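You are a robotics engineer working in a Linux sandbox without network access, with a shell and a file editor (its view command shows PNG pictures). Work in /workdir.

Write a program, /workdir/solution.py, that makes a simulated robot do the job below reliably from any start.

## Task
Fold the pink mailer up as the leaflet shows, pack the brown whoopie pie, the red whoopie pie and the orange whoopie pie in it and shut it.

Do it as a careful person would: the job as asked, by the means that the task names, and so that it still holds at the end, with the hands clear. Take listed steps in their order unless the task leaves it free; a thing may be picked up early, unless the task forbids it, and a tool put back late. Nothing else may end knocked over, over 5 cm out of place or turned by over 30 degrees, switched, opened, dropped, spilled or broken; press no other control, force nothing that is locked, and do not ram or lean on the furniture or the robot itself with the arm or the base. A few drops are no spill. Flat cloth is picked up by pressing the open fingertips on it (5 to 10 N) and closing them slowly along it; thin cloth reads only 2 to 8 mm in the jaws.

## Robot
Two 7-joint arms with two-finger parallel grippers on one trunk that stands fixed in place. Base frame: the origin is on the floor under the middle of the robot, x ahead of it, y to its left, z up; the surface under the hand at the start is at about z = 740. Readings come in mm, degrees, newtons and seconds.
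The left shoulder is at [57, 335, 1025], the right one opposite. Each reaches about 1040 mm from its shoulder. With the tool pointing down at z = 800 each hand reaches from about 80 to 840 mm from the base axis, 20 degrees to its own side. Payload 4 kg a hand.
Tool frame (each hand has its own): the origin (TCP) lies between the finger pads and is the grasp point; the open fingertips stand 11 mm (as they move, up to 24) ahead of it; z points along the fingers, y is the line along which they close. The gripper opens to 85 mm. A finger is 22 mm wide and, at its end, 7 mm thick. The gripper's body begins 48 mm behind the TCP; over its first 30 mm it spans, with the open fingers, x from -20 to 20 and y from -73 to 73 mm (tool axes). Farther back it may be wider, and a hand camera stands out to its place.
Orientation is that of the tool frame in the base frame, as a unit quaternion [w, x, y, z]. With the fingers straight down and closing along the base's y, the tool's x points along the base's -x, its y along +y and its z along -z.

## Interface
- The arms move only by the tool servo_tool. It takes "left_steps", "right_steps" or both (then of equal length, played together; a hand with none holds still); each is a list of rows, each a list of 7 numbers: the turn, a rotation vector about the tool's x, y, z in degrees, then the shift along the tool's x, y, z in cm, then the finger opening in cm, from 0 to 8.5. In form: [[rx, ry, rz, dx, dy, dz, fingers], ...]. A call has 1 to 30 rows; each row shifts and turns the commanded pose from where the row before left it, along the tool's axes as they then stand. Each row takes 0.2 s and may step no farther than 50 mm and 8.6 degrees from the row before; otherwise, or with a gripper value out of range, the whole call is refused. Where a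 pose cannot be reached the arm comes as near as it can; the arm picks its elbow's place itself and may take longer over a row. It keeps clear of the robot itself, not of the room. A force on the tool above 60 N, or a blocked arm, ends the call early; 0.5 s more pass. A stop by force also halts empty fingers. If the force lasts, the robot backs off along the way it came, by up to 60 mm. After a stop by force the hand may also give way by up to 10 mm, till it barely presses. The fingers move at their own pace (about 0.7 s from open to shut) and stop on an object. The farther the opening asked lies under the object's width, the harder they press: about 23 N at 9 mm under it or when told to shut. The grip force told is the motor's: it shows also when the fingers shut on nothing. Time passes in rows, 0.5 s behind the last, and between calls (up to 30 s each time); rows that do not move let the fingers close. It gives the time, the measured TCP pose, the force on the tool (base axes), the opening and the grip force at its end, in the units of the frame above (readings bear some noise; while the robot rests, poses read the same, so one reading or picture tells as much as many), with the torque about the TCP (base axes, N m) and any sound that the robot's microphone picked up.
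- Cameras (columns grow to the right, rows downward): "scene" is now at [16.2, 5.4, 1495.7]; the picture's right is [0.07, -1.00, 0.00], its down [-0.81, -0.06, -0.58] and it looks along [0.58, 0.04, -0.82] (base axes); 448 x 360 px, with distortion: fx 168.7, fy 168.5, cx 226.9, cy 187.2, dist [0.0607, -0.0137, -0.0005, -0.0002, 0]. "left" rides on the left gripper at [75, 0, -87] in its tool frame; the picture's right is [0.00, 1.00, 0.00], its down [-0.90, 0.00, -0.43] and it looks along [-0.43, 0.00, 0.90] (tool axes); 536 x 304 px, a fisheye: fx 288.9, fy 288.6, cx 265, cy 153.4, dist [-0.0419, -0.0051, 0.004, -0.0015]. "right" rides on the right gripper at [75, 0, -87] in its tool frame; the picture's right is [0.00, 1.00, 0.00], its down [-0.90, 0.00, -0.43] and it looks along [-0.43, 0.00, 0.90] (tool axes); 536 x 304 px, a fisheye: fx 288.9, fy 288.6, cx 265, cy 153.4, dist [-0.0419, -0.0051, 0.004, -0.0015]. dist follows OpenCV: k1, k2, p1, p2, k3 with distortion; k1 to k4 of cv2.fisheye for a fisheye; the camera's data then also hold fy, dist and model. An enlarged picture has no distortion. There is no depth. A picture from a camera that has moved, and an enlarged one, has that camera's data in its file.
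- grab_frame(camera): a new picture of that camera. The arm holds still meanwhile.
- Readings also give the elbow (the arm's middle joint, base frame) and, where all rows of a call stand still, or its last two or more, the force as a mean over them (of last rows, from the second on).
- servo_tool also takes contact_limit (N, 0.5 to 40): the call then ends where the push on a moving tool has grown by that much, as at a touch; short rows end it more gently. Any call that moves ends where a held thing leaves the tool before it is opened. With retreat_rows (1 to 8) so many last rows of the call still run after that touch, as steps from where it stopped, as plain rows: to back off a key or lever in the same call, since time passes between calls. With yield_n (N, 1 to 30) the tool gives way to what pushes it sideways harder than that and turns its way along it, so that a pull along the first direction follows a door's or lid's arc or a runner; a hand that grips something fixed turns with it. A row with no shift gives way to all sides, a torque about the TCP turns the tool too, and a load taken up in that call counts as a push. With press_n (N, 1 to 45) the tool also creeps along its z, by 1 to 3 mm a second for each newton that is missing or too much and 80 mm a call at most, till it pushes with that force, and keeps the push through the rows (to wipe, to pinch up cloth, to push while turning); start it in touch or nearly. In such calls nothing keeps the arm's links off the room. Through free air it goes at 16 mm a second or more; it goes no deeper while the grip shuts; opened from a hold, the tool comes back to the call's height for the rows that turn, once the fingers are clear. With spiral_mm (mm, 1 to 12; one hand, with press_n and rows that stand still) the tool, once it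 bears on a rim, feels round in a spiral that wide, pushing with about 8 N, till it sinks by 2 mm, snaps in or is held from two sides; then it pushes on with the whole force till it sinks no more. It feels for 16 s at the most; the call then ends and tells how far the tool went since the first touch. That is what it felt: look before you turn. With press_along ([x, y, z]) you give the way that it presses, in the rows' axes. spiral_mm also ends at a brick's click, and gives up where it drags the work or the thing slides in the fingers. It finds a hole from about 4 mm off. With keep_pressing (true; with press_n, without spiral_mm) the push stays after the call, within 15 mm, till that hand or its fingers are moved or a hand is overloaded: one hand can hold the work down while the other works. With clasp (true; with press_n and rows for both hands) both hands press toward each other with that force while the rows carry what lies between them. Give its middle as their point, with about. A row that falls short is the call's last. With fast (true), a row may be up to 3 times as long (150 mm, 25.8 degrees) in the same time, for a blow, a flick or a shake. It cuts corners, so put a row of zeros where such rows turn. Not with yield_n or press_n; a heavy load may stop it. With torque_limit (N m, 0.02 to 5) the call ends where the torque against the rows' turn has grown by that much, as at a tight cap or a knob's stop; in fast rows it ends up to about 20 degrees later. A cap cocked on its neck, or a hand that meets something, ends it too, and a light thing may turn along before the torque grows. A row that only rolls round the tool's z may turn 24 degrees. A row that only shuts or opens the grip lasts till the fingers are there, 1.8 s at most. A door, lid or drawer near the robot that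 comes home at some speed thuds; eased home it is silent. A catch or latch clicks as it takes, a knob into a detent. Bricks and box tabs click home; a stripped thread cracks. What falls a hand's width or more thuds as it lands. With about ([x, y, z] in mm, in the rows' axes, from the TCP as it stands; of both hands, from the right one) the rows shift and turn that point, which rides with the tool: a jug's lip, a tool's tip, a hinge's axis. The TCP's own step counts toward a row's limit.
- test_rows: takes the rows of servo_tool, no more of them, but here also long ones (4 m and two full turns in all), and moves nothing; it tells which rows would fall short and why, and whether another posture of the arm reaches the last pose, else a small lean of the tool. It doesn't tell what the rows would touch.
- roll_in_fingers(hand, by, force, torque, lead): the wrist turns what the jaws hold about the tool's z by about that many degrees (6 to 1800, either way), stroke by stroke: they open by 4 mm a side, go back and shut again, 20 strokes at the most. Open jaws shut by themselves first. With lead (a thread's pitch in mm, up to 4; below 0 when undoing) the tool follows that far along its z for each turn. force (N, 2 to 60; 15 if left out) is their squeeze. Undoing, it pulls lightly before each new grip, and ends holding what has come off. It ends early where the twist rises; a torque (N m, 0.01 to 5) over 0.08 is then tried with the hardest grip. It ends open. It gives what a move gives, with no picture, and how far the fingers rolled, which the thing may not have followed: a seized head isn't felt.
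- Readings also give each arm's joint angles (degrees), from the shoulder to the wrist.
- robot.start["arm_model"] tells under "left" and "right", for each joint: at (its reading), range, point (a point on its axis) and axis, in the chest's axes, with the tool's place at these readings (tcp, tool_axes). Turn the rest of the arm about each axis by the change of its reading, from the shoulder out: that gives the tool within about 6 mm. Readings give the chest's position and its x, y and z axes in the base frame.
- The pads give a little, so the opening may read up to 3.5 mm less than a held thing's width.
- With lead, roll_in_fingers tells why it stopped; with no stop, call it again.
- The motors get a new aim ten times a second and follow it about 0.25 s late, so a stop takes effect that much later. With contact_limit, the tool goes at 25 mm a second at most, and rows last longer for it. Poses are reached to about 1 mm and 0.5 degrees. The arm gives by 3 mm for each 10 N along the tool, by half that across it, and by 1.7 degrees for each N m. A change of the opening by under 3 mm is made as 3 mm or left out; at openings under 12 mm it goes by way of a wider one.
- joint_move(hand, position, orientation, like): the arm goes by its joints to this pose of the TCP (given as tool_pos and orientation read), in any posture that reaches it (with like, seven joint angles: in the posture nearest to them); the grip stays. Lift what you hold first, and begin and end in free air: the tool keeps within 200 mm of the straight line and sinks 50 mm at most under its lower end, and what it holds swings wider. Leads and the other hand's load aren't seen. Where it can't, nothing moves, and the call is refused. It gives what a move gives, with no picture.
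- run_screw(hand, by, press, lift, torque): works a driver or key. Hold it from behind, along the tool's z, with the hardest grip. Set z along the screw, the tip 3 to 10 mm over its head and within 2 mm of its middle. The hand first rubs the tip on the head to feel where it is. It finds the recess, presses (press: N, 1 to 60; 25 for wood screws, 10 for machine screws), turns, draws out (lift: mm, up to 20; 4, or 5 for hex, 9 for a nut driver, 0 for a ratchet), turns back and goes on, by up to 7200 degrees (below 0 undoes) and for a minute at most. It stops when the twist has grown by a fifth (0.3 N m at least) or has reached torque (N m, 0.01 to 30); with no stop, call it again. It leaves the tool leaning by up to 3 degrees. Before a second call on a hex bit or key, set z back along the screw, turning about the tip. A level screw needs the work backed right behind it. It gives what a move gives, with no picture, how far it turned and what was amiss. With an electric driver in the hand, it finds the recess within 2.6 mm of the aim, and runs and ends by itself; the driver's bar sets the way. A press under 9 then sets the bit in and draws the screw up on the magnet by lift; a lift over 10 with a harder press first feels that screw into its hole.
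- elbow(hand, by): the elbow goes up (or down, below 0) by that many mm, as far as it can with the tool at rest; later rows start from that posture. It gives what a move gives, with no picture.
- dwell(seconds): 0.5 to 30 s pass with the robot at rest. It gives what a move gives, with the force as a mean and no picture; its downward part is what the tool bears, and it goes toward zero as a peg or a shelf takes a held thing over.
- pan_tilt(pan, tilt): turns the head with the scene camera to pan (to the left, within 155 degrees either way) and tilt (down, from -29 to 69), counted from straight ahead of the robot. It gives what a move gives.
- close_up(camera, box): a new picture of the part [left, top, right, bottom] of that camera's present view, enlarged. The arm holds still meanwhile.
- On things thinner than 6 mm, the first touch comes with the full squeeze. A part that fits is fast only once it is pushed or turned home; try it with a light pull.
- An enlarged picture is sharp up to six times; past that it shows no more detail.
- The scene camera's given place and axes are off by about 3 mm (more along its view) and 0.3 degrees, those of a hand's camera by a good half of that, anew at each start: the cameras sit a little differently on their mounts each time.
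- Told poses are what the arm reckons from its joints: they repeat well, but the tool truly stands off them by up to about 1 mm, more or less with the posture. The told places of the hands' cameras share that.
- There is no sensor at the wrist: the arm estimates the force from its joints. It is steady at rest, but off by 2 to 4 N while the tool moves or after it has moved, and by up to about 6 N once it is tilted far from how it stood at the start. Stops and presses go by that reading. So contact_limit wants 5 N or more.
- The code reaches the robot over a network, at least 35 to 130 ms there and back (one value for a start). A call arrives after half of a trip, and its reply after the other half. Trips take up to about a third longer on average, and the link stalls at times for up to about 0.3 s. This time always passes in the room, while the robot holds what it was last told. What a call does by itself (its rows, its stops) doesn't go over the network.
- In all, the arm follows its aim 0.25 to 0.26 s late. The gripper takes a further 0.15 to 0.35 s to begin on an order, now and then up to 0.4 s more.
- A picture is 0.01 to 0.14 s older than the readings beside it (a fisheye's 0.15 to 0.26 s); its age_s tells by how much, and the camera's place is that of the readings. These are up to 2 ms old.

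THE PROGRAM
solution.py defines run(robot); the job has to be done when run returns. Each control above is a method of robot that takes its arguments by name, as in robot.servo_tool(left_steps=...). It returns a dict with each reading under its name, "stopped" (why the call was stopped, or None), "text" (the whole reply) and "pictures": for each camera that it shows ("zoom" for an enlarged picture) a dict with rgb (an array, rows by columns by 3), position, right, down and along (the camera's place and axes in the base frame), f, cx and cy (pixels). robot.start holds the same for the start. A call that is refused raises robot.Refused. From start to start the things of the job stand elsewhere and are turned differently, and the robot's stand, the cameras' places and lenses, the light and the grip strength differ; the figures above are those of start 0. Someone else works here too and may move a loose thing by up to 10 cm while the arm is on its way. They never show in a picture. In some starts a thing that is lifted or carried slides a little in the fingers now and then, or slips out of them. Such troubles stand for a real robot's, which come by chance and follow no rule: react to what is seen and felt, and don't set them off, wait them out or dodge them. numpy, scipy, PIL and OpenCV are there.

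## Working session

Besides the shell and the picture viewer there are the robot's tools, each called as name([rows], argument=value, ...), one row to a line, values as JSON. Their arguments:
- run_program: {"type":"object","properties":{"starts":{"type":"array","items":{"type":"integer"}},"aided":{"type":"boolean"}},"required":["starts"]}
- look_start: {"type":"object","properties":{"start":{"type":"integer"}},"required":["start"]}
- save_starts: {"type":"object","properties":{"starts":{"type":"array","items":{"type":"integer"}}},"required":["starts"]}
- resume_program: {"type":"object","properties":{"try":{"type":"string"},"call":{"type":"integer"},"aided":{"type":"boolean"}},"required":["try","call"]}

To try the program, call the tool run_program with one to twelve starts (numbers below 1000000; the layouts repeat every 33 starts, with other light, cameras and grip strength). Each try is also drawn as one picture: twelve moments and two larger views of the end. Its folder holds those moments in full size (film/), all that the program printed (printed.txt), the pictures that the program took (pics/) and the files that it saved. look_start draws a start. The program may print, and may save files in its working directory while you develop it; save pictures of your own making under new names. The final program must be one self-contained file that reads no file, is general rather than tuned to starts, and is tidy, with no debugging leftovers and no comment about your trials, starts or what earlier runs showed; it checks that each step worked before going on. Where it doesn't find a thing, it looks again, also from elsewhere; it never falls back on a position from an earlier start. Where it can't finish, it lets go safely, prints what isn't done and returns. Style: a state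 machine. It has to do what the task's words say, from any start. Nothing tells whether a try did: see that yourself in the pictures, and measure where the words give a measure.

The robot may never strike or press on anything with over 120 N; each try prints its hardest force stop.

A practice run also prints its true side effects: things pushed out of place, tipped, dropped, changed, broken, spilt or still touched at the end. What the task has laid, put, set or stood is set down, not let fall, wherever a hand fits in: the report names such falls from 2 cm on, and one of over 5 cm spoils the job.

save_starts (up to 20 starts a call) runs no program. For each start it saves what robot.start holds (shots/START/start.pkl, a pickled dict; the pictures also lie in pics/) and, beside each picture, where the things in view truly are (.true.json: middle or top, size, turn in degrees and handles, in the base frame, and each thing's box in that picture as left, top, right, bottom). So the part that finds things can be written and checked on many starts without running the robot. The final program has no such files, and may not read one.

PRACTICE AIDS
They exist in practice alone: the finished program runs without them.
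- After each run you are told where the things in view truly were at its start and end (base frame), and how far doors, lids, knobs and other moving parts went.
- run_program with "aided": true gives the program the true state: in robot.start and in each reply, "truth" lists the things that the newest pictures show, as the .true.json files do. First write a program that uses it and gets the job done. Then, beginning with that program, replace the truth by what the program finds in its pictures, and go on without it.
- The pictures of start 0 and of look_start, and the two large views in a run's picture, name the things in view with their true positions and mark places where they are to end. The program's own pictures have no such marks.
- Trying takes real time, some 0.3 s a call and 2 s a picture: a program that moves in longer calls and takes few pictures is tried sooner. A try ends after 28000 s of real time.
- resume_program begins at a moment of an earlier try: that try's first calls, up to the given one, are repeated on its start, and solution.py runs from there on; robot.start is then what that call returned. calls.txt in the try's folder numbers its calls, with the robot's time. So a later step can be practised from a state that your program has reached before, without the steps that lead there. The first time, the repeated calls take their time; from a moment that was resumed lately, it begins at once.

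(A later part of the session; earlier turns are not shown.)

```bash
cd /workdir; cat src/g_work.py
```

```text
# ---------------------------------------------------------------------------------------------------
# The motions on the mailer
#
# A crease springs back by about two fifths, so each one is folded well past its angle and held there.
# ---------------------------------------------------------------------------------------------------

WALL_Y = 51.5
RIM = 59.5
LID_LENGTH = 99.3
LID_HINGE = vec(0, 51, 59.7)
NOTCH = vec(147.5, 53, 0)  # the corner between an ear and a side wall
CAGES = [{LEFT: vec(x, y, 0), RIGHT: vec(-x, -y, 0)} for x in (-1, 1) for y in (-1, 1)]
REAR_NOTCHES = {LEFT: vec(-1, 1, 0), RIGHT: vec(1, 1, 0)}


def parking_pose(hand):
    return vec(350, -SIDE[hand] * 420, TABLE_HEIGHT + 260, 0, 0, SIDE[hand] * 90, 0)


def slope(elevation):
    """Along a panel that points to the front and up by this angle, and its normal into the box."""
    return vec(0, -cos(elevation), sin(elevation)), vec(0, -sin(elevation), -cos(elevation))


class Work:
    """The hands' ways in the mailer's frame. A spin of 0 has the hand's camera toward the mailer's
    front, 90 toward the other hand and 180 toward the lid."""

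    def __init__(self, robot):
        self.arms = Arms(robot)
        self.mailer = None
        self.table = None

    def pose(self, hand, point, lean=(0, 0), spin=0, opening=0):
        heading = usable_heading(hand, self.mailer.yaw - 90 - SIDE[hand] * spin)
        return vec(*self.mailer.world(point), *self.mailer.axes[:2, :2] @ lean, heading, opening)

    def aimed(self, hand, point, back, camera_side, opening=0):
        axes = self.mailer.axes
        return pose_of(hand, self.mailer.world(point), axes @ back, axes @ camera_side, opening)

    def finger_depth(self, hand, normal, lean, spin):
        """How far the shut fingers stand out from the middle of their tips along a direction."""
        axes = tool_frame(self.pose(hand, (0, 0, 0), lean, spin))[1]
        x, y, z = axes.T @ self.mailer.axes @ normal
        return max(11 * abs(x) + 6.5 * abs(y), 7.5 * abs(x) + 13 * abs(y) - 5 * z)

    def pushing(self, hand, point, normal, lean, spin):
        """The pose in which the shut fingers push along normal on the card whose middle plane holds point."""
        depth = HALF_CARD + self.finger_depth(hand, normal, lean, spin)
        return self.pose(hand, point - depth * normal, lean, spin)

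    def tip(self, hand):
        return self.mailer.local(self.arms.tip(hand))

    def lifted(self, hand, height, opening=None):
        return raised(self.arms.aim[hand], height, opening)

    def hold(self, hand, point, lean, spin, force, hover):
        """Hold the mailer on the table by pressing on a point of it."""
        def above(height):
            return self.pose(hand, vec(*point) + height * EZ, lean, spin)

        self.arms.travel({hand: [above(hover)]})
        self.arms.move({hand: [above(13)]})
        if self.arms.touch(hand, above(-8)) is None:
            raise Trouble("the mailer is not under the holding hand")
        self.arms.press_down(hand, force)

    def park(self, *hands):
        """Take hands up and out of the head camera's sight."""
        self.rise(*hands)
        self.arms.travel({hand: [parking_pose(hand)] for hand in hands})

    def rise(self, *hands, height=150):
        self.arms.travel({hand: [self.lifted(hand, max(0, height - self.tip(hand)[2]))] for hand in hands})

    def hover_over(self, hand, point, sense):
        """Hold the hand's camera over a point of the base frame, from the one side or the other."""
        away = point - self.arms.shoulder[hand]
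        heading = np.degrees(np.arctan2(away[1], away[0])) + 90 * sense
        self.arms.travel({hand: [vec(*point + (60 * cos(heading), 60 * sin(heading), 170), 0, 0, heading, 0)]})

    # Sliding the flat blank. A grip tells in which notch each hand's finger stands: opposite notches cage
    # the blank, and the two rear ones draw it squarely toward the robot.

    def cage(self, places, grip, gap, height=None):
        """The fingers' ways for the blank's places; without a height they feel along the table."""
        middle, ways = places[len(places) // 2], {}
        for hand, signs in grip.items():
            away = middle.world(signs * NOTCH) - self.arms.shoulder[hand]
            bearing = np.degrees(np.arctan2(away[1], away[0]))
            quarters = round(wrap(bearing - middle.yaw) / 90)
            heading = bearing + wrap(middle.yaw + 90 * quarters - bearing)
            point = signs * (NOTCH + ((6.5, 11, 0) if quarters % 2 else (11, 6.5, 0)) + gap)
            tips = np.array([place.world(point) for place in places])
            margin = self.table.margin(tips)
            level = np.where(np.diff(margin, append=margin[-1]) > 0.2, np.interp(margin, (-4, 4), (0.8, -1)), -1)
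            level -= np.interp(margin, (-38, -22), (12, 0))  # card droops beyond the table's edge
            tips[:, 2] += level if height is None else height
            poses = [self.arms.within_reach(hand, vec(*tip, 0, 0, heading + place.yaw - middle.yaw, 0))
                     for tip, place in zip(tips, places)]
            ways[hand] = [raised(pose, np.abs(tool_frame(pose)[1][2, :2]) @ (11, 6.5)) for pose in poses]
        return ways

    def choose_grip(self, route):
        """The cage that serves best, and the part of the route for which it serves."""
        def part(grip):
            crossed = [unit(place.axes @ (grip[LEFT] * NOTCH))[1] < cos(75) for place in route] + [True]
            return route[:crossed.index(True)]

        def worth(grip):
            places = part(grip)
            if len(places) < 2:
                return -np.inf
            poses = np.array(list(self.cage(places, grip, 0, 0).values()))
            room = self.table.room(route[0].world([1.15 * signs * NOTCH for signs in grip.values()])).min()
            overhang = (self.table.margin(poses[..., :3]) < 0).sum()
            return len(places) - 0.3 * overhang - 0.4 * np.abs(poses[..., 3:5]).max() - 4 * max(0, 22 - room)

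        best = max(CAGES, key=worth)
        return best, part(best)

    def over_notches(self, places, grip):
        self.rise(*HANDS, height=110)
        self.arms.travel({hand: way[:1] for hand, way in self.cage(places, grip, 12, 110).items()})

    def slide_blank(self, places, grip):
        def at(index, gap, height=None):
            return {hand: [way[index]] for hand, way in self.cage(places, grip, gap, height).items()}

        self.arms.move(at(0, 12, 22))
        if self.arms.move(at(0, 12, 5), step=4, contact_limit=7):
            raise Trouble("something lies in a notch of the blank")
        self.arms.move(at(0, 12, 1), step=4)
        self.arms.move(at(0, 5), step=3)
        self.arms.move(self.cage(places, grip, 0.7), step=10, turn=4)
        self.arms.move(at(-1, 7, 2), step=4)
        self.arms.travel(at(-1, 12, 110))

    # Front and back wall; sense is -1 for the front and 1 for the back.

    def on_wall(self, hand, sense, x, angle, lean, spin):
        normal = vec(0, -sense * sin(angle), cos(angle))
        point = vec(x, sense * (WALL_Y + 47 * cos(angle)), HALF_CARD + 47 * sin(angle))
        return self.pushing(hand, point, normal, lean, spin)

    def crease_wall(self, hand, sense, x, lean, spin, last_lean, goal):
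        """Push the upright wall over to the goal, making up for the arm's give, and let it come back."""
        self.arms.move({hand: [self.on_wall(hand, sense, x, a, lean, spin) for a in np.linspace(100, goal, 6)]},
                       step=10)
        depth = HALF_CARD + self.finger_depth(hand, vec(0, -sense * sin(goal), cos(goal)), lean, spin)
        asked = goal
        for _ in range(6):
            _, y, z = self.tip(hand) * (1, sense, 1) - (0, WALL_Y, HALF_CARD)
            reached = np.degrees(np.arctan2(z, y) + np.arcsin(depth / np.hypot(y, z)))
            if reached > goal - 1 or np.linalg.norm(self.arms.force(hand)) > 36:
                break
            asked += min(6, 1.4 * (goal - reached))
            self.arms.move({hand: [self.on_wall(hand, sense, x, asked, lean, spin)]}, step=3)
        self.arms.wait(8)
        way = zip(np.linspace(goal, 65, 6), np.linspace(lean, last_lean, 6))
        self.arms.move({hand: [self.on_wall(hand, sense, x, a, leaning, spin) for a, leaning in way]}, step=15)

    FRONT_LEAN = (-20, -52)
    SIDEWAYS = (78, 0)

    def get_under_lid(self, rock):
        """Rock the blank over the table's edge, so that the right fingers can slip under its far end."""
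        def left(height):
            return self.pose(LEFT, (-30, -95, height), self.FRONT_LEAN, 90)

        def right(*point):
            return self.pose(RIGHT, point, self.SIDEWAYS, 180)

        self.arms.travel({LEFT: [left(70)], RIGHT: [right(150, 230, 110)]})
        self.arms.move({LEFT: [left(14)], RIGHT: [right(115, 222, 48)]})
        if rock:
            self.arms.move({LEFT: [left(-12)]}, step=3)
        self.arms.move({RIGHT: [right(64, 222, 48)]}, step=15)
        self.arms.move({LEFT: [left(15)]}, step=4)
        self.hold(LEFT, (0, -18, 3), self.FRONT_LEAN, 90, force=30, hover=37)

    def fold_back_wall(self, goal):
        def behind(angle, radius, x, lean):
            point = (x, WALL_Y + radius * cos(angle) + 12 * sin(angle), 1.5 + radius * sin(angle) - 12 * cos(angle))
            return self.pose(RIGHT, point, lean, 180)

        way = ((25, 177, 64, self.SIDEWAYS), (40, 177, 64, self.SIDEWAYS), (55, 177, 64, (70, 5)),
               (70, 170, 60, (60, 10)), (85, 165, 55, (50, 20)), (92, 120, 35, (30, 25)))
        self.arms.move({RIGHT: [behind(*at) for at in way] + [self.on_wall(RIGHT, 1, 0, 90, (0, 28), 180)]}, step=15)
        self.crease_wall(RIGHT, 1, 0, (0, 20), 180, (15, 35), goal)
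        self.arms.travel({LEFT: [self.lifted(LEFT, 40)], RIGHT: [self.pose(RIGHT, (0, 105, 45), (15, 35), 180)]})
        self.arms.travel({LEFT: [self.pose(LEFT, (-60, -130, 90), (-18, -34))],
                          RIGHT: [self.pose(RIGHT, (200, 110, 120), (30, 10), 180),
                                  self.pose(RIGHT, (200, 15, 120), (45, -5))]})

    def fold_front_wall(self, goal):
        """Lift the wall from below, where it overhangs the table."""
        low, high = vec(-18, -34), vec(-18, -18)
        self.arms.move({LEFT: [self.pose(LEFT, (45, y, z), low) for y, z in ((-145, 30), (-122, -20), (-109, -20))]})
        way = [self.on_wall(LEFT, -1, 45, a, low + (high - low) * max(0, a / 45 - 1), 0) for a in range(0, 91, 10)]
        self.arms.move({LEFT: way}, step=6)
        self.crease_wall(LEFT, -1, 45, high, 0, high, goal)
        self.arms.travel({LEFT: [self.pose(LEFT, (45, -110, 45), high)], RIGHT: [self.lifted(RIGHT, 90)]})
        self.arms.travel({LEFT: [self.pose(LEFT, (-60, -130, 100), high)],
                          RIGHT: [self.pose(RIGHT, (220, 0, 130), (30, 0))]})

    def push_back(self, distance):
        """Push the mailer away from the robot with open fingers on its front wall."""
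        def at(y, z):
            return self.pose(LEFT, (0, y, z), (0, 0), 0, 85)

        self.arms.travel({LEFT: [at(-95, 80)]})
        self.arms.move({LEFT: [at(-82, 17)]})
        self.arms.move({LEFT: [at(distance - 66, 17)]}, step=8)
        away = self.pose(LEFT, (-130, distance - 100, 130))
        self.arms.travel({LEFT: [at(distance - 92, 17), at(distance - 100, 80), away]})

    def push_left(self, distance):
        """Push the box to the left with open fingers on its right wall."""
        def at(x, z):
            return self.pose(RIGHT, (x, 2, z), (12, -16), 90, 56)

        self.arms.travel({RIGHT: [at(140, 90)]})
        self.arms.move({RIGHT: [at(130, 22)]})
        self.arms.move({RIGHT: [at(116 - distance, 22)]}, step=8)
        self.arms.travel({RIGHT: [at(140 - distance, 22), self.pose(RIGHT, (220 - distance, 0, 130), (30, 0), 90)]})

    # Ears and side walls: the hand of that side works while the other one holds the floor down.

    def beside(self, hand):
        return self.pose(hand, (SIDE[hand] * 210, 0, 125), (SIDE[hand] * 45, 0), 90)

    def brace(self, hand):
        side = SIDE[hand]
        self.arms.travel({hand: [self.lifted(hand, max(0, 115 - self.tip(hand)[2]))],
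                          OTHER[hand]: [self.lifted(OTHER[hand], max(0, 115 - self.tip(OTHER[hand])[2]))]})
        self.arms.travel({OTHER[hand]: [self.beside(OTHER[hand])]})
        self.hold(hand, (side * 28, 7, 3), (side * 11, -11), -40, force=25, hover=110)

    def fold_ear(self, hand, sense, goal):
        side = SIDE[hand]
        lean = (side * 50, -8 if sense > 0 else 0)

        def free(x, y, z):
            return self.pose(hand, (side * x, sense * y, z), lean, 90)

        def on_ear(angle):
            radius = np.interp(angle, (100, 140), (32, 39))
            point = vec(side * (100 + radius * cos(angle)), sense * (WALL_Y - radius * sin(angle)), 17)
            return self.pushing(hand, point, vec(-side * sin(angle), -sense * cos(angle), 0), lean, 90)

        self.arms.travel({hand: [free(205, 100, 70), free(180, 125, 35), free(135, 122, 17)]})
        angles = (*range(-15, 121, 15), goal - 20, goal - 10, goal)
        self.arms.move({hand: [free(128, 95, 17)] + [on_ear(a) for a in angles]}, step=8)
        self.arms.wait(6)
        self.arms.move({hand: [on_ear(a) for a in (120, 95, 70)] + [free(150, 20, 25), free(190, 20, 70)]}, step=15)

    SIDE_LENGTH = 121.4  # from the floor's crease to the free edge of the inner wall

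    def on_side(self, hand, angle, radius, lean=0, lower=0.0):
        side = SIDE[hand]
        point = (side * (103.3 + radius * cos(angle) + 1.5 * sin(angle) + 11 * cos(lean)),
                 np.interp(angle, (20, 50), (28, 0)), radius * sin(angle) - 11 * sin(lean) - lower)
        return self.pose(hand, point, (side * lean, 0), 90)

    def pick_up_side(self, hand, preload):
        """Raise the flat side by rubbing a finger up its free edge, then slide the finger under it."""
        length = self.SIDE_LENGTH
        self.arms.travel({hand: [self.on_side(hand, 12, length + 14)]})
        table = self.arms.touch(hand, self.on_side(hand, 0, length + 14, lower=3))
        lower = 0.1 if table is None else float(np.clip(self.mailer.z - table[2], -1.5, 1.5)) + 0.1
        self.arms.travel({hand: [self.on_side(hand, 5, length + 12)]}, step=6)

        def at(angle, radius, lean=0):
            return self.on_side(hand, angle, radius, lean, lower)

        for first in (True, False):
            self.arms.move({hand: [at(3, length + 8)]})
            self.arms.move({hand: [at(0, length + 5)]}, step=3)
            self.arms.move({hand: [at(0, length - preload)]}, step=2)
            if first:  # a short stroke leaves the edge a little off the table
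                self.arms.move({hand: [at(7, length - preload), at(7, length + 12)]}, step=3)
        self.arms.move({hand: [at(4, 116), at(9, 116, 20), at(15, 114, 38), at(22, 106, 45)]}, step=3, turn=4)

    def stand_up_side(self, hand):
        """Stand the outer wall up and bend the inner wall in over the box, then let both spring back."""
        side = SIDE[hand]

        def over(angle):
            point = vec(side * (103.3 - 38 * sin(angle)), 0, RIM + 38 * cos(angle) + 4 * sin(angle))
            normal = vec(-side * cos(angle), 0, -sin(angle))
            return self.pushing(hand, point, normal, (side * np.interp(angle, (0, 60), (45, 25)), 0), 90)

        way = ((30, 95), (40, 85), (55, 66), (70, 52), (80, 48), (90, 48))
        self.arms.move({hand: [self.on_side(hand, angle, radius, 45) for angle, radius in way]}, step=6)
        self.arms.wait(5)
        self.arms.move({hand: [over(a) for a in (0, 15, 30, 45, 55, 65, 75, 85)]}, step=6)
        self.arms.wait(6)
        away = self.pose(hand, (side * 215, 0, 80), (side * 45, 0), 90)
        self.arms.move({hand: [over(a) for a in (70, 50, 30, 10)] + [away]}, step=15)

    def jaws_on_side(self, hand, x, z, lean, opening):
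        """The outer finger's pad is at (x, z), the other finger nearer the box's middle."""
        side = SIDE[hand]
        point = (side * (x - opening / 2 * cos(lean)), 3, z + opening / 2 * sin(lean))
        return self.pose(hand, point, (side * lean, -12 * (1 - lean / 50)), 0, opening)

    def roll_side(self, hand):
        """Take the side between open jaws and roll the inner wall down into the box."""
        def jaws(*way):
            return {hand: [self.jaws_on_side(hand, *at) for at in way]}

        self.arms.travel(jaws((225, 55, 50, 0), (225, 50, 50, 48)))
        self.arms.move(jaws((200, 36, 50, 48), (160, 38, 50, 48)), step=10)
        self.arms.move(jaws((130, 46, 50, 48), (104.8, 47, 50, 48)), step=5)
        self.arms.move(jaws((104.8, 46, 22, 45), (104.8, 46, 0, 42)), turn=4)
        self.arms.move(jaws((104.8, 33, 0, 39), (104.8, 22, 0, 33)), step=3)

    def lock_side(self, hand):
        """Pinch the double wall shut, then press its top till the tab goes into its slot."""
        def at(x, z, opening):
            return self.pose(hand, (SIDE[hand] * x, 3, z), (0, -12), 0, opening)

        self.arms.move({hand: [self.jaws_on_side(hand, 104.8, 20, 0, w) for w in (29, 25, 21, 17, 17)]})
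        self.arms.move({hand: [self.jaws_on_side(hand, 104.8, 20, 0, w) for w in (13, 13, 10, 10)] + [at(100, 20, 0)] * 4})
        self.arms.wait(2)
        self.arms.move({hand: [self.lifted(hand, 0, 22)] * 2})
        self.arms.travel({hand: [at(100, 85, 22), at(98, 85, 0), at(98, 85, 0)]})
        self.arms.move({hand: [at(98, 70, 0)]})
        self.arms.move({hand: [at(98, 55, 0)]}, step=3)
        self.arms.travel({hand: [at(98, 100, 0)]})

    # The pies are soft, so the left hand holds them lightly.

    PIE_LEAN = (0, -12)
    PIE_GRIP = 47.5
    GRIP_HEIGHT = 8  # of the fingertips above the pie's foot

    def at_pie(self, sticker, height, opening):
        """The pose with the fingertips this high above a pie's foot."""
        pose = vec(*sticker[:2], sticker[2] - STICKER_HEIGHT + height, -12, 0, -180, opening)
        while self.arms.stretch(LEFT, pose) > LONGEST_ARM and pose[3] > -32:
            pose[3] -= 1
        return pose

    def in_box(self, x, y, z, opening):
        return self.pose(LEFT, (x, y, z), self.PIE_LEAN, 0, opening)

    def round_lid(self, start, end):
        """Corners of a way between the pies' side of the table and the box that keeps off the open lid."""
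        def corner(pose):
            x, y, z = self.mailer.local(pose[:3])
            return vec(*self.mailer.world((min(x, -245) if y > 0 else -190, y, z)), *pose[3:])

        return [corner(start), corner(end)]

    def pick_up_pie(self, sticker):
        self.arms.move({LEFT: [self.at_pie(sticker, self.GRIP_HEIGHT, self.PIE_GRIP)] * 6})
        self.arms.move({LEFT: [self.at_pie(sticker, self.GRIP_HEIGHT + 12, self.PIE_GRIP)]}, step=6)

    def carry_pie(self, x, y):
        """Take the pie over the wall, to just above the others."""
        start, end = self.lifted(LEFT, 64 - self.tip(LEFT)[2]), self.in_box(x, y - 15, 82, self.PIE_GRIP)
        way = [start, *self.round_lid(start, self.in_box(0, -5, 82, self.PIE_GRIP)), end]
        self.arms.move({LEFT: way + [self.in_box(x, y, 52, self.PIE_GRIP)]}, step=25)

    def lower_pie(self, x, y, grip_height):
        self.arms.move({LEFT: [self.in_box(x, y, 2 * HALF_CARD + grip_height, self.PIE_GRIP)]}, step=7)

    def release_pie(self):
        self.arms.move({LEFT: [self.lifted(LEFT, 0, 56)] * 4})
        x, y, _ = self.tip(LEFT)
        self.arms.move({LEFT: [self.in_box(x, y - 6, 50, 56)]}, step=12)
        self.arms.travel({LEFT: [self.in_box(x, y - 18, 95, 56), self.in_box(0, -5, 95, 0)]})

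    def shove_pie(self, place, goal):
        """Push a pie on the box's floor from its place to the goal with the shut fingers."""
        way = unit(vec(*goal, 0) - vec(*place, 0))
        reach = PIE_RADIUS + self.finger_depth(LEFT, way, self.PIE_LEAN, 0)

        def behind(point, gap, z):
            return self.in_box(*(point - (reach + gap) * way[:2]), z, 0)

        self.arms.move({LEFT: [behind(place, 5, 95), behind(place, 5, 45)]}, step=25)
        self.arms.move({LEFT: [behind(place, 5, 14), behind(goal, 0, 14), behind(goal, 5, 14)]}, step=7)
        self.arms.travel({LEFT: [behind(goal, 5, 60), self.in_box(0, -5, 95, 0)]})

    # The lid; its elevation is 0 when it is shut.

    def hold_rim(self, hand):
        side = SIDE[hand]
        self.hold(hand, (side * 56, -WALL_Y, RIM + 4), (side * 52, -3), 90, force=20, hover=40)

    def fold_wing(self, hand, elevation, pinch):
        """Sweep the wing round with one finger, then pinch it toward the lid."""
        side = SIDE[hand]
        along, inward = slope(elevation)
        back, camera_side = side * EX * sin(60) + along * cos(60), along * sin(60) - side * EX * cos(60)

        def at(x, depth, opening):
            point = LID_HINGE + side * x * EX + 50 * along + (depth - 0.5 - opening / 2) * inward - 11 * camera_side
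            return self.aimed(hand, point, back, camera_side, opening)

        def on_wing(angle):
            radius = np.interp(angle, (0, 60), (34, 42))
            return at(92 + radius * cos(angle) + 1.5 * sin(angle), radius * sin(angle) - 1.5 * cos(angle) - 6.5,
                      np.interp(angle, (50, 90), (0, 44)))

        self.arms.travel({hand: [raised(at(190, -35, 0), 30)]})
        self.arms.move({hand: [at(128, -30, 0)]}, step=20)
        self.arms.move({hand: [on_wing(a) for a in (0, 15, 30, 45)]}, step=6)
        self.arms.move({hand: [on_wing(a) for a in range(55, 91, 7)] + [at(76, 35, 40), at(56, 28, 32)]}, step=4)
        self.arms.move({hand: [at(56, w - 1.5, w) for w in (27, 22, pinch, pinch, pinch, pinch)]})
        self.arms.wait(7)
        self.arms.move({hand: [at(56, 30, 36), at(80, 35, 44), at(135, 35, 44)]}, step=8)
        self.arms.travel({hand: [raised(at(190, 20, 0), 30)]})

    def bend_flap(self, elevation, fold, goal):
        """Pinch the tuck flap and turn it about its crease."""
        def at(lid, flap, opening, reach=12):
            along = slope(lid - flap)[0]
            point = LID_HINGE + 30 * EX + LID_LENGTH * slope(lid)[0] + reach * along
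            return self.aimed(RIGHT, point, along, -EX, opening)

        start = max(fold, 23)
        self.arms.travel({RIGHT: [raised(self.arms.aim[RIGHT], 90), at(elevation, start, 70, 80)]})
        self.arms.move({RIGHT: [at(elevation, start, 70)]}, step=15)
        self.arms.move({RIGHT: [at(elevation, start, 0)] * 5})
        held = self.arms.opening(RIGHT)
        self.arms.move({RIGHT: [at(*state, 0) for state in np.linspace((elevation, start), (143, goal), 9)]}, turn=5)
        self.arms.wait(7)
        self.arms.move({RIGHT: [at(*state, 0) for state in np.linspace((143, goal), (111, 70), 5)]}, turn=5)
        self.arms.move({RIGHT: [at(111, 70, 40)] * 3})
        self.arms.travel({RIGHT: [at(111, 70, 40, 80)]}, step=15)
        return held

    def lower_lid(self, elevation):
        """Crease the lid's hinge by pushing the lid nearly shut, with the left fingers as a stop in front."""
        def on_lid(angle, gap=0):
            along, inward = slope(angle)
            point = LID_HINGE + np.interp(angle, (9, 45, 110), (64, 72, 84)) * along - gap * inward
            return self.pushing(RIGHT, point, inward, (0, 0), 180)

        def stop(y, z):
            return self.pose(LEFT, (0, y, z), (-8, -42), 0, 85)

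        self.arms.travel({RIGHT: [self.pose(RIGHT, (40, 110, 225), (0, 0), 180), raised(on_lid(elevation, 25), 50)],
                          LEFT: [self.lifted(LEFT, 30), stop(-115, 70)]})
        self.arms.move({RIGHT: [on_lid(elevation, 20)], LEFT: [stop(-78, 33)]})
        self.arms.move({LEFT: [stop(-61.5, 33)]}, step=4)
        self.arms.move({RIGHT: [on_lid(a) for a in np.linspace(elevation, 38, 6)]}, step=8)
        self.arms.travel({LEFT: [stop(-115, 35)]}, step=15)
        self.arms.move({RIGHT: [on_lid(a) for a in (22, 7)]}, step=6)
        self.arms.wait(7)
        self.arms.move({RIGHT: [on_lid(a) for a in (20, 35, 50, 58)]}, step=10)
        self.arms.travel({RIGHT: [self.lifted(RIGHT, 30), self.pose(RIGHT, (0, 110, 160), (0, 12), 180, 85)],
                          LEFT: [self.pose(LEFT, (0, -130, 90), (0, -10)), self.pose(LEFT, (-150, -130, 130))]})

    def tuck_flap(self, elevation, fold, extra):
        """Draw the flap back and down behind the front wall, with the right fingers as a stop behind."""
        def on_flap(lid, flap, gap=0):
            along, inward = slope(lid - flap)
            lean = np.interp(lid - flap, (-80, 0), (35, 12))
            point = LID_HINGE + LID_LENGTH * slope(lid)[0] + 26 * along - (HALF_CARD + gap) * inward
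            return self.pose(LEFT, point - 11 * vec(0, cos(lean), sin(lean)), (0, -lean))

        def stop(y, z):
            return self.pose(RIGHT, (0, y, z), (0, 12), 180, 85)

        self.arms.travel({LEFT: [self.pose(LEFT, (0, -130, 175), (0, -20)), on_flap(elevation + 16, fold)],
                          RIGHT: [stop(100, 150)]})
        self.arms.move({RIGHT: [stop(76, 50)]})
        self.arms.move({RIGHT: [stop(63.5, 50)]}, step=4)
        way = ((elevation + 5, fold), (39, fold), (38, 80), (37, 98), (36, 106 + extra), (34, 116 + extra),
               (27, 116 + extra), (21, 112 + extra))
        self.arms.move({LEFT: [on_flap(*state) for state in way]}, step=4)
        self.arms.move({LEFT: [on_flap(21, 104, 3), on_flap(21, 104, 25)]}, step=4)
        self.arms.travel({LEFT: [self.pose(LEFT, (0, -120, 120), (0, -10)), self.pose(LEFT, (-150, -130, 130))],
                          RIGHT: [stop(85, 50), stop(100, 130)]})

    def press_lid(self, elevation):
        def on_lid(angle, gap=0):
            along, inward = slope(angle)
            return self.pushing(RIGHT, LID_HINGE + 80 * along - gap * inward, inward, (8, 0), 180)

        self.arms.travel({RIGHT: [self.lifted(RIGHT, 20, 0), on_lid(elevation + 8, 25)]})
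        self.arms.move({RIGHT: [on_lid(a) for a in np.linspace(elevation + 5, -3.5, 4)]}, step=4)
        self.arms.wait(8)
        self.arms.travel({RIGHT: [self.lifted(RIGHT, 20)]}, step=4)
        self.arms.travel({RIGHT: [self.lifted(RIGHT, 60), self.pose(RIGHT, (220, 0, 150), (20, 0), 90)]})
```

```bash
cd /workdir; cat src/h_job.py; cat dev/harness.py; cat dev/build.sh dev/none.py dev/resume.py dev/ed.py
```

```text
# ---------------------------------------------------------------------------------------------------
# The job
# ---------------------------------------------------------------------------------------------------

WORK_AREA = [(x, y, TABLE_HEIGHT) for x in (270, 1000) for y in (-560, 420)]
PLACE_DOUBTS = {"x": 8, "y": 8, "yaw": 3}
PIE_PLACES = {"brown": (-60, 19), "red": (60, 19), "orange": (0, -7)}


class Job(Work):
    def __init__(self, robot):
        super().__init__(robot)
        self.eyes = Eyes(robot)
        self.stickers = {}

    # Looking

    def match(self, views, guess, doubts):
        """The fitted mailer, and the share of its edges that the views bear out."""
        mailer, _ = fit(views, guess, doubts)
        found, shown = agreement(views, mailer)
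        return mailer, found / max(shown, 40)

    def expect(self, folds):
        self.mailer.folds.update(folds)

    def look(self, *creases):
        """Measure the mailer's place and folds anew, above all the named ones. Tells how far it has moved."""
        before = self.mailer
        doubts = {name: 10 if name in creases else 2 for name, angle in before.folds.items()
                  if name in creases or abs(angle) > 5} | PLACE_DOUBTS
        views = [self.eyes.on_mailer(before), *map(self.eyes.from_hand, HANDS)]
        mailer, share = self.match(views, before, doubts)
        if share < 0.4:
            views[0] = self.eyes.on_mailer(before, 150)
            other = self.match(views, search(views[0], before, 144, 66), doubts)
            mailer, share = max((mailer, share), other, key=lambda found: found[1])
        if share < 0.25:
            raise Trouble("the mailer is not to be seen")
        self.mailer = mailer
        return float(np.linalg.norm(mailer.world([NOTCH, -NOTCH]) - before.world([NOTCH, -NOTCH]), axis=1).max())

    def calibrate(self, hands):
        """Learn how the cameras sit on their mounts from views of the flat blank from opposite sides."""
        views = [self.eyes.on_mailer(self.mailer)]
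        for hand in hands:
            for sense in (SIDE[hand], -SIDE[hand]):
                self.hover_over(hand, self.mailer.world(BALANCE) - SIDE[hand] * 90 * EY, sense)
                views.append(self.eyes.from_hand(hand))
            self.park(hand)
        cameras = [self.eyes.cameras[name] for name in ("scene", *hands)]
        self.mailer, _ = fit(views, self.mailer, PLACE_DOUBTS, (12, 8, 5, 3, 2, 2), cameras=cameras)

    # The states

    def survey(self):
        for hand in HANDS:
            self.arms.change_posture(hand, parking_pose(hand))
        self.eyes.turn_head(-3, 54)
        view = self.eyes.from_head(WORK_AREA)
        rough = search(view, Mailer(560, -150, 0, TABLE_HEIGHT), 240, 180)
        self.mailer, share = self.match([view], rough, PLACE_DOUBTS)
        if share < 0.25:
            raise Trouble("the mailer is not to be seen")
        self.calibrate([RIGHT])
        self.table = Table(self.eyes.from_head(WORK_AREA), self.mailer)

    def lay_at_edge(self):
        goal = self.table.folding_place(self.mailer)
        for _ in range(10):
            x, y, _ = goal.local(self.mailer.origin)
            askew = abs(wrap(self.mailer.yaw - goal.yaw))
            if abs(x) < 12 and abs(y) < 5 and askew < 2.5:
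                return
            if abs(x) < 12 + y and y > 3 * askew - 4 and askew < 10:
                steps = np.linspace(self.mailer.origin, goal.origin, int(np.hypot(x, y) / 6) + 2)
                turns = np.linspace(wrap(self.mailer.yaw - goal.yaw), 0, len(steps))
                grip, places = REAR_NOTCHES, [goal.moved(*at[:2], goal.yaw + t) for at, t in zip(steps, turns)]
            else:
                staging = goal.moved(*goal.world((0, 35, 0))[:2], goal.yaw)
                grip, places = self.choose_grip(self.table.route(self.mailer, staging))
            self.over_notches(places, grip)
            if self.look() < 5:
                self.slide_blank(places, grip)
                self.mailer = places[-1]
                self.look()
        raise Trouble("the blank does not come to the table's edge")

    def calibrate_all(self):
        self.park(*HANDS)
        self.calibrate(HANDS)

    def raise_back_wall(self):
        self.look()
        self.get_under_lid(True)
        self.expect({"back": 16})
        self.look("back", "lid")
        self.fold_back_wall(156)
        self.expect({"back": 92, "lid": -20, "left back ear": -38, "right back ear": -38})
        self.look("back", "lid", "left back ear", "right back ear")

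    def raise_front_wall(self):
        self.hold(RIGHT, (80, 22, 3), (45, -5), 0, force=30, hover=67)
        self.look()
        self.fold_front_wall(156)
        self.expect({"front": 93, "left front ear": -38, "right front ear": -38})
        self.look("front", "left front ear", "right front ear")

    def move_to_bench(self):
        distance = self.table.bench_inset() - (self.mailer.origin @ self.table.front[0] - self.table.front[1])
        self.push_back(distance)
        self.mailer = self.mailer.moved(*self.mailer.world((0, distance, 0))[:2], self.mailer.yaw)
        self.look()

    def fold_ears(self):
        for hand in (RIGHT, LEFT):
            self.brace(OTHER[hand])
            self.look()
            for sense, ear in ((-1, hand + " front ear"), (1, hand + " back ear")):
                self.fold_ear(hand, sense, 155)
                self.expect({ear: 86})
                self.look(ear)

    def close_side(self, hand):
        outer, top, inner = (f"{hand} {part}" for part in ("outer", "top", "inner"))
        self.pick_up_side(hand, 5)
        self.expect({outer: 16, top: 9, inner: 8})
        self.look(outer, top, inner)
        self.stand_up_side(hand)
        self.expect({outer: 51, top: 36, inner: 2})
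        self.look(outer, top, inner)
        self.roll_side(hand)
        self.lock_side(hand)
        self.expect({outer: 90, top: 90, inner: 90, hand + " front ear": 90, hand + " back ear": 90})
        self.look(outer, top, inner)

    def close_left_side(self):
        self.close_side(LEFT)

    def close_right_side(self):
        self.brace(LEFT)
        self.look()
        self.close_side(RIGHT)

    def bring_near(self):
        self.rise(*HANDS)
        self.park(LEFT)
        self.look()
        room = [d for d in range(20, int(BENCH_Y - self.mailer.y), 5)
                if not self.table.crowding(self.mailer, (-215 - d, -100), (-70, 200))]
        if room:
            self.push_left(max(room))
            self.mailer = self.mailer.moved(*self.mailer.world((-max(room), 0, 0))[:2], self.mailer.yaw)
        self.park(RIGHT)
        self.look()

    def spot_pie(self, colour):
        for x, y, span in ((690, 190, 280), (640, -60, 400)):
            if colour not in self.stickers:
                self.park(LEFT)
                centre = vec(x, y, self.mailer.z + BOARD_HEIGHT + STICKER_HEIGHT)
                view = self.eyes.from_head([centre + (dx, dy, 0) for dx in (-span, span) for dy in (-span, span)])
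                self.stickers.update(find_pies(view, centre, span, 1.5))
            if colour in self.stickers:
                return self.stickers.pop(colour)
        raise Trouble(f"the {colour} pie is not to be seen")

    def home_in_on_pie(self, colour, sticker):
        """Bring the open left fingers down round the pie. Returns the place of its sticker."""
        for _ in range(4):
            self.arms.travel({LEFT: [self.lifted(LEFT, max(0, 60 - self.tip(LEFT)[2])), self.at_pie(sticker, 120, 70)]})
            sticker = find_pies(self.eyes.from_hand(LEFT), sticker, 140).get(colour)
            if sticker is None:
                raise Trouble(f"the {colour} pie is not to be seen")
            for height, slack in ((50, 10), (self.GRIP_HEIGHT, 4)):
                self.arms.travel({LEFT: [self.at_pie(sticker, height, 70)]}, step=12)
                measured = measure_sticker(self.eyes.from_hand(LEFT), sticker, slack)
                if measured is None:
                    break
                sticker = measured
            else:
                return sticker
        raise Trouble(f"the {colour} pie does not keep its place")

    def grip_height(self):
        """How high the left fingertips stand above the foot of the pie that they hold."""
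        tip = self.arms.tip(LEFT)
        sticker = measure_sticker(self.eyes.from_hand(LEFT), tip + (STICKER_HEIGHT - self.GRIP_HEIGHT) * EZ, 10)
        height = np.inf if sticker is None else tip[2] - sticker[2] + STICKER_HEIGHT
        if height > 17:
            raise Trouble("no pie is in the fingers")
        return height

    def pack_pie(self, colour):
        goal = vec(*PIE_PLACES[colour])
        place = np.clip(goal, -28, 28)
        sticker = self.spot_pie(colour)
        if self.tip(LEFT)[0] > -150:
            self.arms.travel({LEFT: self.round_lid(self.arms.aim[LEFT], self.at_pie(sticker, 120, 70))})
        self.pick_up_pie(self.home_in_on_pie(colour, sticker))
        self.grip_height()
        self.carry_pie(*place)
        self.lower_pie(*place, self.grip_height())
        self.release_pie()
        if goal[0]:
            self.shove_pie(min(self.packed_pies(), key=lambda pie: np.linalg.norm(pie - place)), goal)
        self.packed_pies()
        self.look()

    def packed_pies(self):
        """Where pies lie in the box, as the left hand sees them from above it."""
        view = self.eyes.from_hand(LEFT)
        stickers = find_stickers(view, self.mailer.world((0, 0, 2 * HALF_CARD + STICKER_HEIGHT)), 100)
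        places = [self.mailer.local(sticker)[:2] for sticker, _ in stickers]
        return [place for place in places if (np.abs(place) < (80, 36)).all()]

    def pack(self):
        for colour in PIE_PLACES:
            self.pack_pie(colour)

    def elevation(self):
        return 180 - self.mailer.folds["back"] - self.mailer.folds["lid"]

    def fold_wings(self):
        for hand in HANDS:
            self.rise(*HANDS, height=100)
            self.arms.travel({hand: [self.beside(hand)], OTHER[hand]: [self.beside(OTHER[hand])]})
            self.hold_rim(OTHER[hand])
            self.look("lid")
            self.fold_wing(hand, self.elevation(), 18)
            self.expect({hand + " wing": 93})
            self.look(hand + " wing", "lid")

    def crease_flap(self):
        self.bend_flap(self.elevation(), 0, 118)
        self.expect({"flap": 62})
        self.look("flap", "lid")

    def crease_lid(self):
        self.lower_lid(self.elevation())
        self.expect({"lid": 46})
        self.look("flap", "lid")

    def tuck_in(self):
        self.tuck_flap(self.elevation(), self.mailer.folds["flap"], 0)
        self.expect({"lid": 71, "flap": 100})
        self.look("flap", "lid")

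    def press_shut(self):
        self.press_lid(self.elevation())
        self.expect({"lid": 90, "flap": 90})
        self.park(*HANDS)
        self.look("lid")

    STATES = ("survey", "lay_at_edge", "calibrate_all", "raise_back_wall", "raise_front_wall", "move_to_bench",
              "fold_ears", "close_left_side", "close_right_side", "bring_near", "pack", "fold_wings", "crease_flap",
              "crease_lid", "tuck_in", "press_shut")


# ---- dev harness ----
import builtins, traceback, pickle, json
np.set_printoptions(precision=1,suppress=True,linewidth=200)
_log=open('log.txt','w'); _j=open('joints.txt','w'); _c=open('calls.pkl','wb')
def log(*a):
    _log.write(' '.join(str(x) for x in a)+'\n'); _log.flush()
def print(*a): log('PRINT',*a); builtins.print(*a)
TN={'front wall':'front','back wall':'back','lid':'lid','tuck flap':'flap'}
for _h in HANDS: TN.update({_h+' outer wall':_h+' outer',_h+' wall top':_h+' top',_h+' inner wall':_h+' inner',_h+' front ear':_h+' front ear',_h+' back ear':_h+' back ear',_h+' lid wing':_h+' wing'})
def short(n): return ''.join(w[0] for w in n.split()).capitalize() if ' ' in n else n
class Spy:
    def __init__(s,robot):
        s.r=robot; s.start=robot.start; s.Refused=robot.Refused; s.n=0; s.T={}; s.seen=[]; s.t=0; s.take(robot.start)
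    def take(s,r):
        s.t=r.get('t',s.t)
        if r.get('pictures'):
            s.seen=[]
            for t in r.get('truth') or []:
                k=t['name'].replace('pink mailer','').strip() or 'box'; k=TN.get(k,k); s.T[k]=t; s.seen.append(k)
        return r
    def __getattr__(s,name):
        def call(**k):
            r=s.take(getattr(s.r,name)(**k)); s.n+=1
            if 'left_joint angles' in r: _j.write('%d %s %s\n'%(s.n,name,' '.join('%.0f'%v for h in HANDS for v in r[h+'_joint angles']))); _j.flush()
            if 'left_joint angles' in r: pickle.dump((s.n,name,k,{h:(r[h+'_joint angles'],r[h+'_tool_pos'],r[h+'_orientation'],r[h+'_contact_force'],r[h+'_width']) for h in HANDS},r['stopped'],r['text'][:300]),_c); _c.flush()
            extra=[l for l in r.get('text','').split('\n') if l.startswith(('heard','stopped')) or 'reach' in l]
            if extra and not ('contact_limit' in k and r['stopped']): log('   call',s.n,name,extra)
            return r
        return call
    def truth(s):
        if 'box' not in s.T: return None
        t=s.T['box']; ys=[]
        for k in ('front','back','left outer','right outer'):
            if k in s.seen:
                a=s.T[k]['axis']; ys.append((np.degrees(np.arctan2(a[1],a[0]))-t['yaw']+45)%90-45)
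        return Mailer(*t['centre'][:2],t['yaw']+(np.clip(np.mean(ys),-.5,.5) if ys else 0),740,{k:s.T[k]['now'] if k in s.T else 0 for k in PATTERN.names[1:]})
def save_state(r,J,name):
    o=J.eyes.overview
    d=dict(name=name,n=r.n,mailer=J.mailer and vars(J.mailer),cams={k:(c.grey,c.error) for k,c in J.eyes.cameras.items()},over=o and {k:v for k,v in o.picture.items() if k!='rgb'},
        table=J.table and {**vars(J.table),'distances':J.table.distances.astype(np.float16)},aim=J.arms.aim,shoulder=J.arms.shoulder,extra={k:v for k,v in vars(J).items() if k not in('arms','eyes','mailer','table') and not callable(v)})
    pickle.dump(d,open('state_%03d_%s.pkl'%(r.n,name),'wb'))
def load_state(r,blob):
    import base64,zlib
    d=pickle.loads(zlib.decompress(base64.b64decode(blob))); r.n=d['n']
    if 'left_tool_pos' not in r.start: r.start=r.dwell(seconds=0.5)
    r.start={**r.start,'arm_model':{h:{'point':np.zeros((2,3))} for h in HANDS},'pictures':{h:{'rgb':np.zeros((20,20,3),np.uint8)} for h in HANDS}}
    J=Job(r); J.arms.shoulder=d['shoulder']; J.arms.aim=d['aim']; J.mailer=Mailer(**d['mailer']); vars(J).update(d['extra'])
    for k,(g,e) in d['cams'].items(): J.eyes.cameras[k].grey=g; J.eyes.cameras[k].error=e
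    J.eyes.overview=View({**d['over'],'rgb':np.zeros((360,448,3),np.uint8)},Camera('scene'))
    J.table=Table.__new__(Table); vars(J.table).update(d['table']); J.table.distances=J.table.distances.astype(np.float32)
    return J,d['name']
def traced(r,J):
    views=[]; seen=set()
    for nm in ('from_hand','from_head'):
        def mk(f):
            def g(*a): v=f(*a); views.append(v); seen.update(r.seen); return v
            return g
        setattr(J.eyes,nm,mk(getattr(J.eyes,nm)))
    def mk(name):
        f=getattr(J,name)
        def g(*a,**k):
            before=J.mailer and J.mailer.changed({}); views.clear(); seen.clear(); out=None
            try: out=f(*a,**k)
            finally:
                if name in ('look','calibrate'):
                    t=r.truth(); m=J.mailer
                    if t: fs=' '.join('%s %.0f/%s'%(short(k),v,'%.0f'%t.folds[k] if k in seen else '?') for k,v in m.folds.items() if k in a or (k in seen and abs(v-t.folds[k])>4))
                    else: fs=' '.join('%s %.0f'%(short(k),v) for k,v in m.folds.items() if k in a)
                    log('  ',r.n,'t%.0f'%r.t,name,'%.0f %.0f %.1f'%(m.x,m.y,m.yaw),'mv %.0f'%(out or 0),'err %.1f %.1f %.1f'%(m.x-t.x,m.y-t.y,wrap(m.yaw-t.yaw)) if t else '',fs)
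                    pickle.dump(dict(views=[(v.camera.name,v.picture,v.camera.grey,v.camera.error) for v in views],before=vars(before),after=vars(m),truth=t and vars(t),seen=set(seen),args=a),open('look_%03d.pkl'%r.n,'wb'))
                elif name in('home_in_on_pie','spot_pie') and out is not None and a[0]+' whoopie pie' in r.T: log('  ',r.n,name,a[0],out,'err',out-r.T[a[0]+' whoopie pie']['centre']-vec(0,0,19.5))
                elif name=='packed_pies': log('  ',r.n,name,out,'truth',[J.mailer.local(t['centre'])[:2] for k,t in r.T.items() if k.endswith('whoopie pie') and abs(J.mailer.local(t['centre'])[0])<120])
                else: log('  ',r.n,'t%.0f'%r.t,name,[x if isinstance(x,str) else round(float(x)) for x in a if isinstance(x,(str,int,float))],'' if out is None else np.round(out,1),'grip %.1f'%J.arms.reading['left_grip_force'] if name=='grip_height' else '')
            return out
        setattr(J,name,g)
    for n in TRACE:
        if hasattr(J,n): mk(n)
TRACE=['look','calibrate','slide_blank','home_in_on_pie','packed_pies','grip_height','bend_flap','push_left']
BLOB=None; LAST=None
def run(robot):
    r=Spy(robot)
    J,first=load_state(r,BLOB) if BLOB else (Job(r),Job.STATES[0])
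    traced(r,J)
    for name in Job.STATES[Job.STATES.index(first):]:
        log(r.n,'t%.0f'%r.t,'==',name); save_state(r,J,name)
        try: getattr(J,name)()
        except Exception: log(traceback.format_exc()[-700:]); break
        if name==LAST: break
#!/bin/bash
# build.sh        -> final solution.py ; build.sh exp.py -> final code + harness + experiment
cd /workdir
if [ -z "$1" ]; then cat src/[a-z]_*.py > solution.py; else cat src/[a-z]_*.py dev/harness.py "$@" > solution.py; fi
python3 -m py_compile solution.py && wc -l solution.py

# resume.py TRYDIRPREFIX STATE [LAST] [extra.py] -> builds solution.py for resume; prints try and call
import sys,glob,base64,zlib,subprocess
d=glob.glob('/workdir/runs/'+sys.argv[1]+'*')[0]; f=sorted(glob.glob(d+'/state_*'+sys.argv[2]+'*.pkl'))[0]
open('/tmp/blob.py','w').write('BLOB=%r\nLAST=%r\n'%(base64.b64encode(zlib.compress(open(f,'rb').read())).decode(),sys.argv[3] if len(sys.argv)>3 else None))
subprocess.run(['/workdir/dev/build.sh','/tmp/blob.py',*sys.argv[4:]]); print(d.split('/')[-1],f.split('/')[-1])
def sub(f,a,b):
    f='/workdir/'+f; s=open(f).read(); assert s.count(a)==1,(f,a[:80],s.count(a)); open(f,'w').write(s.replace(a,b))
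def between(f,a,b,new):
    f='/workdir/'+f; s=open(f).read(); i=s.index(a); j=s.index(b,i) if b else len(s); open(f,'w').write(s[:i]+new+s[j:])
```

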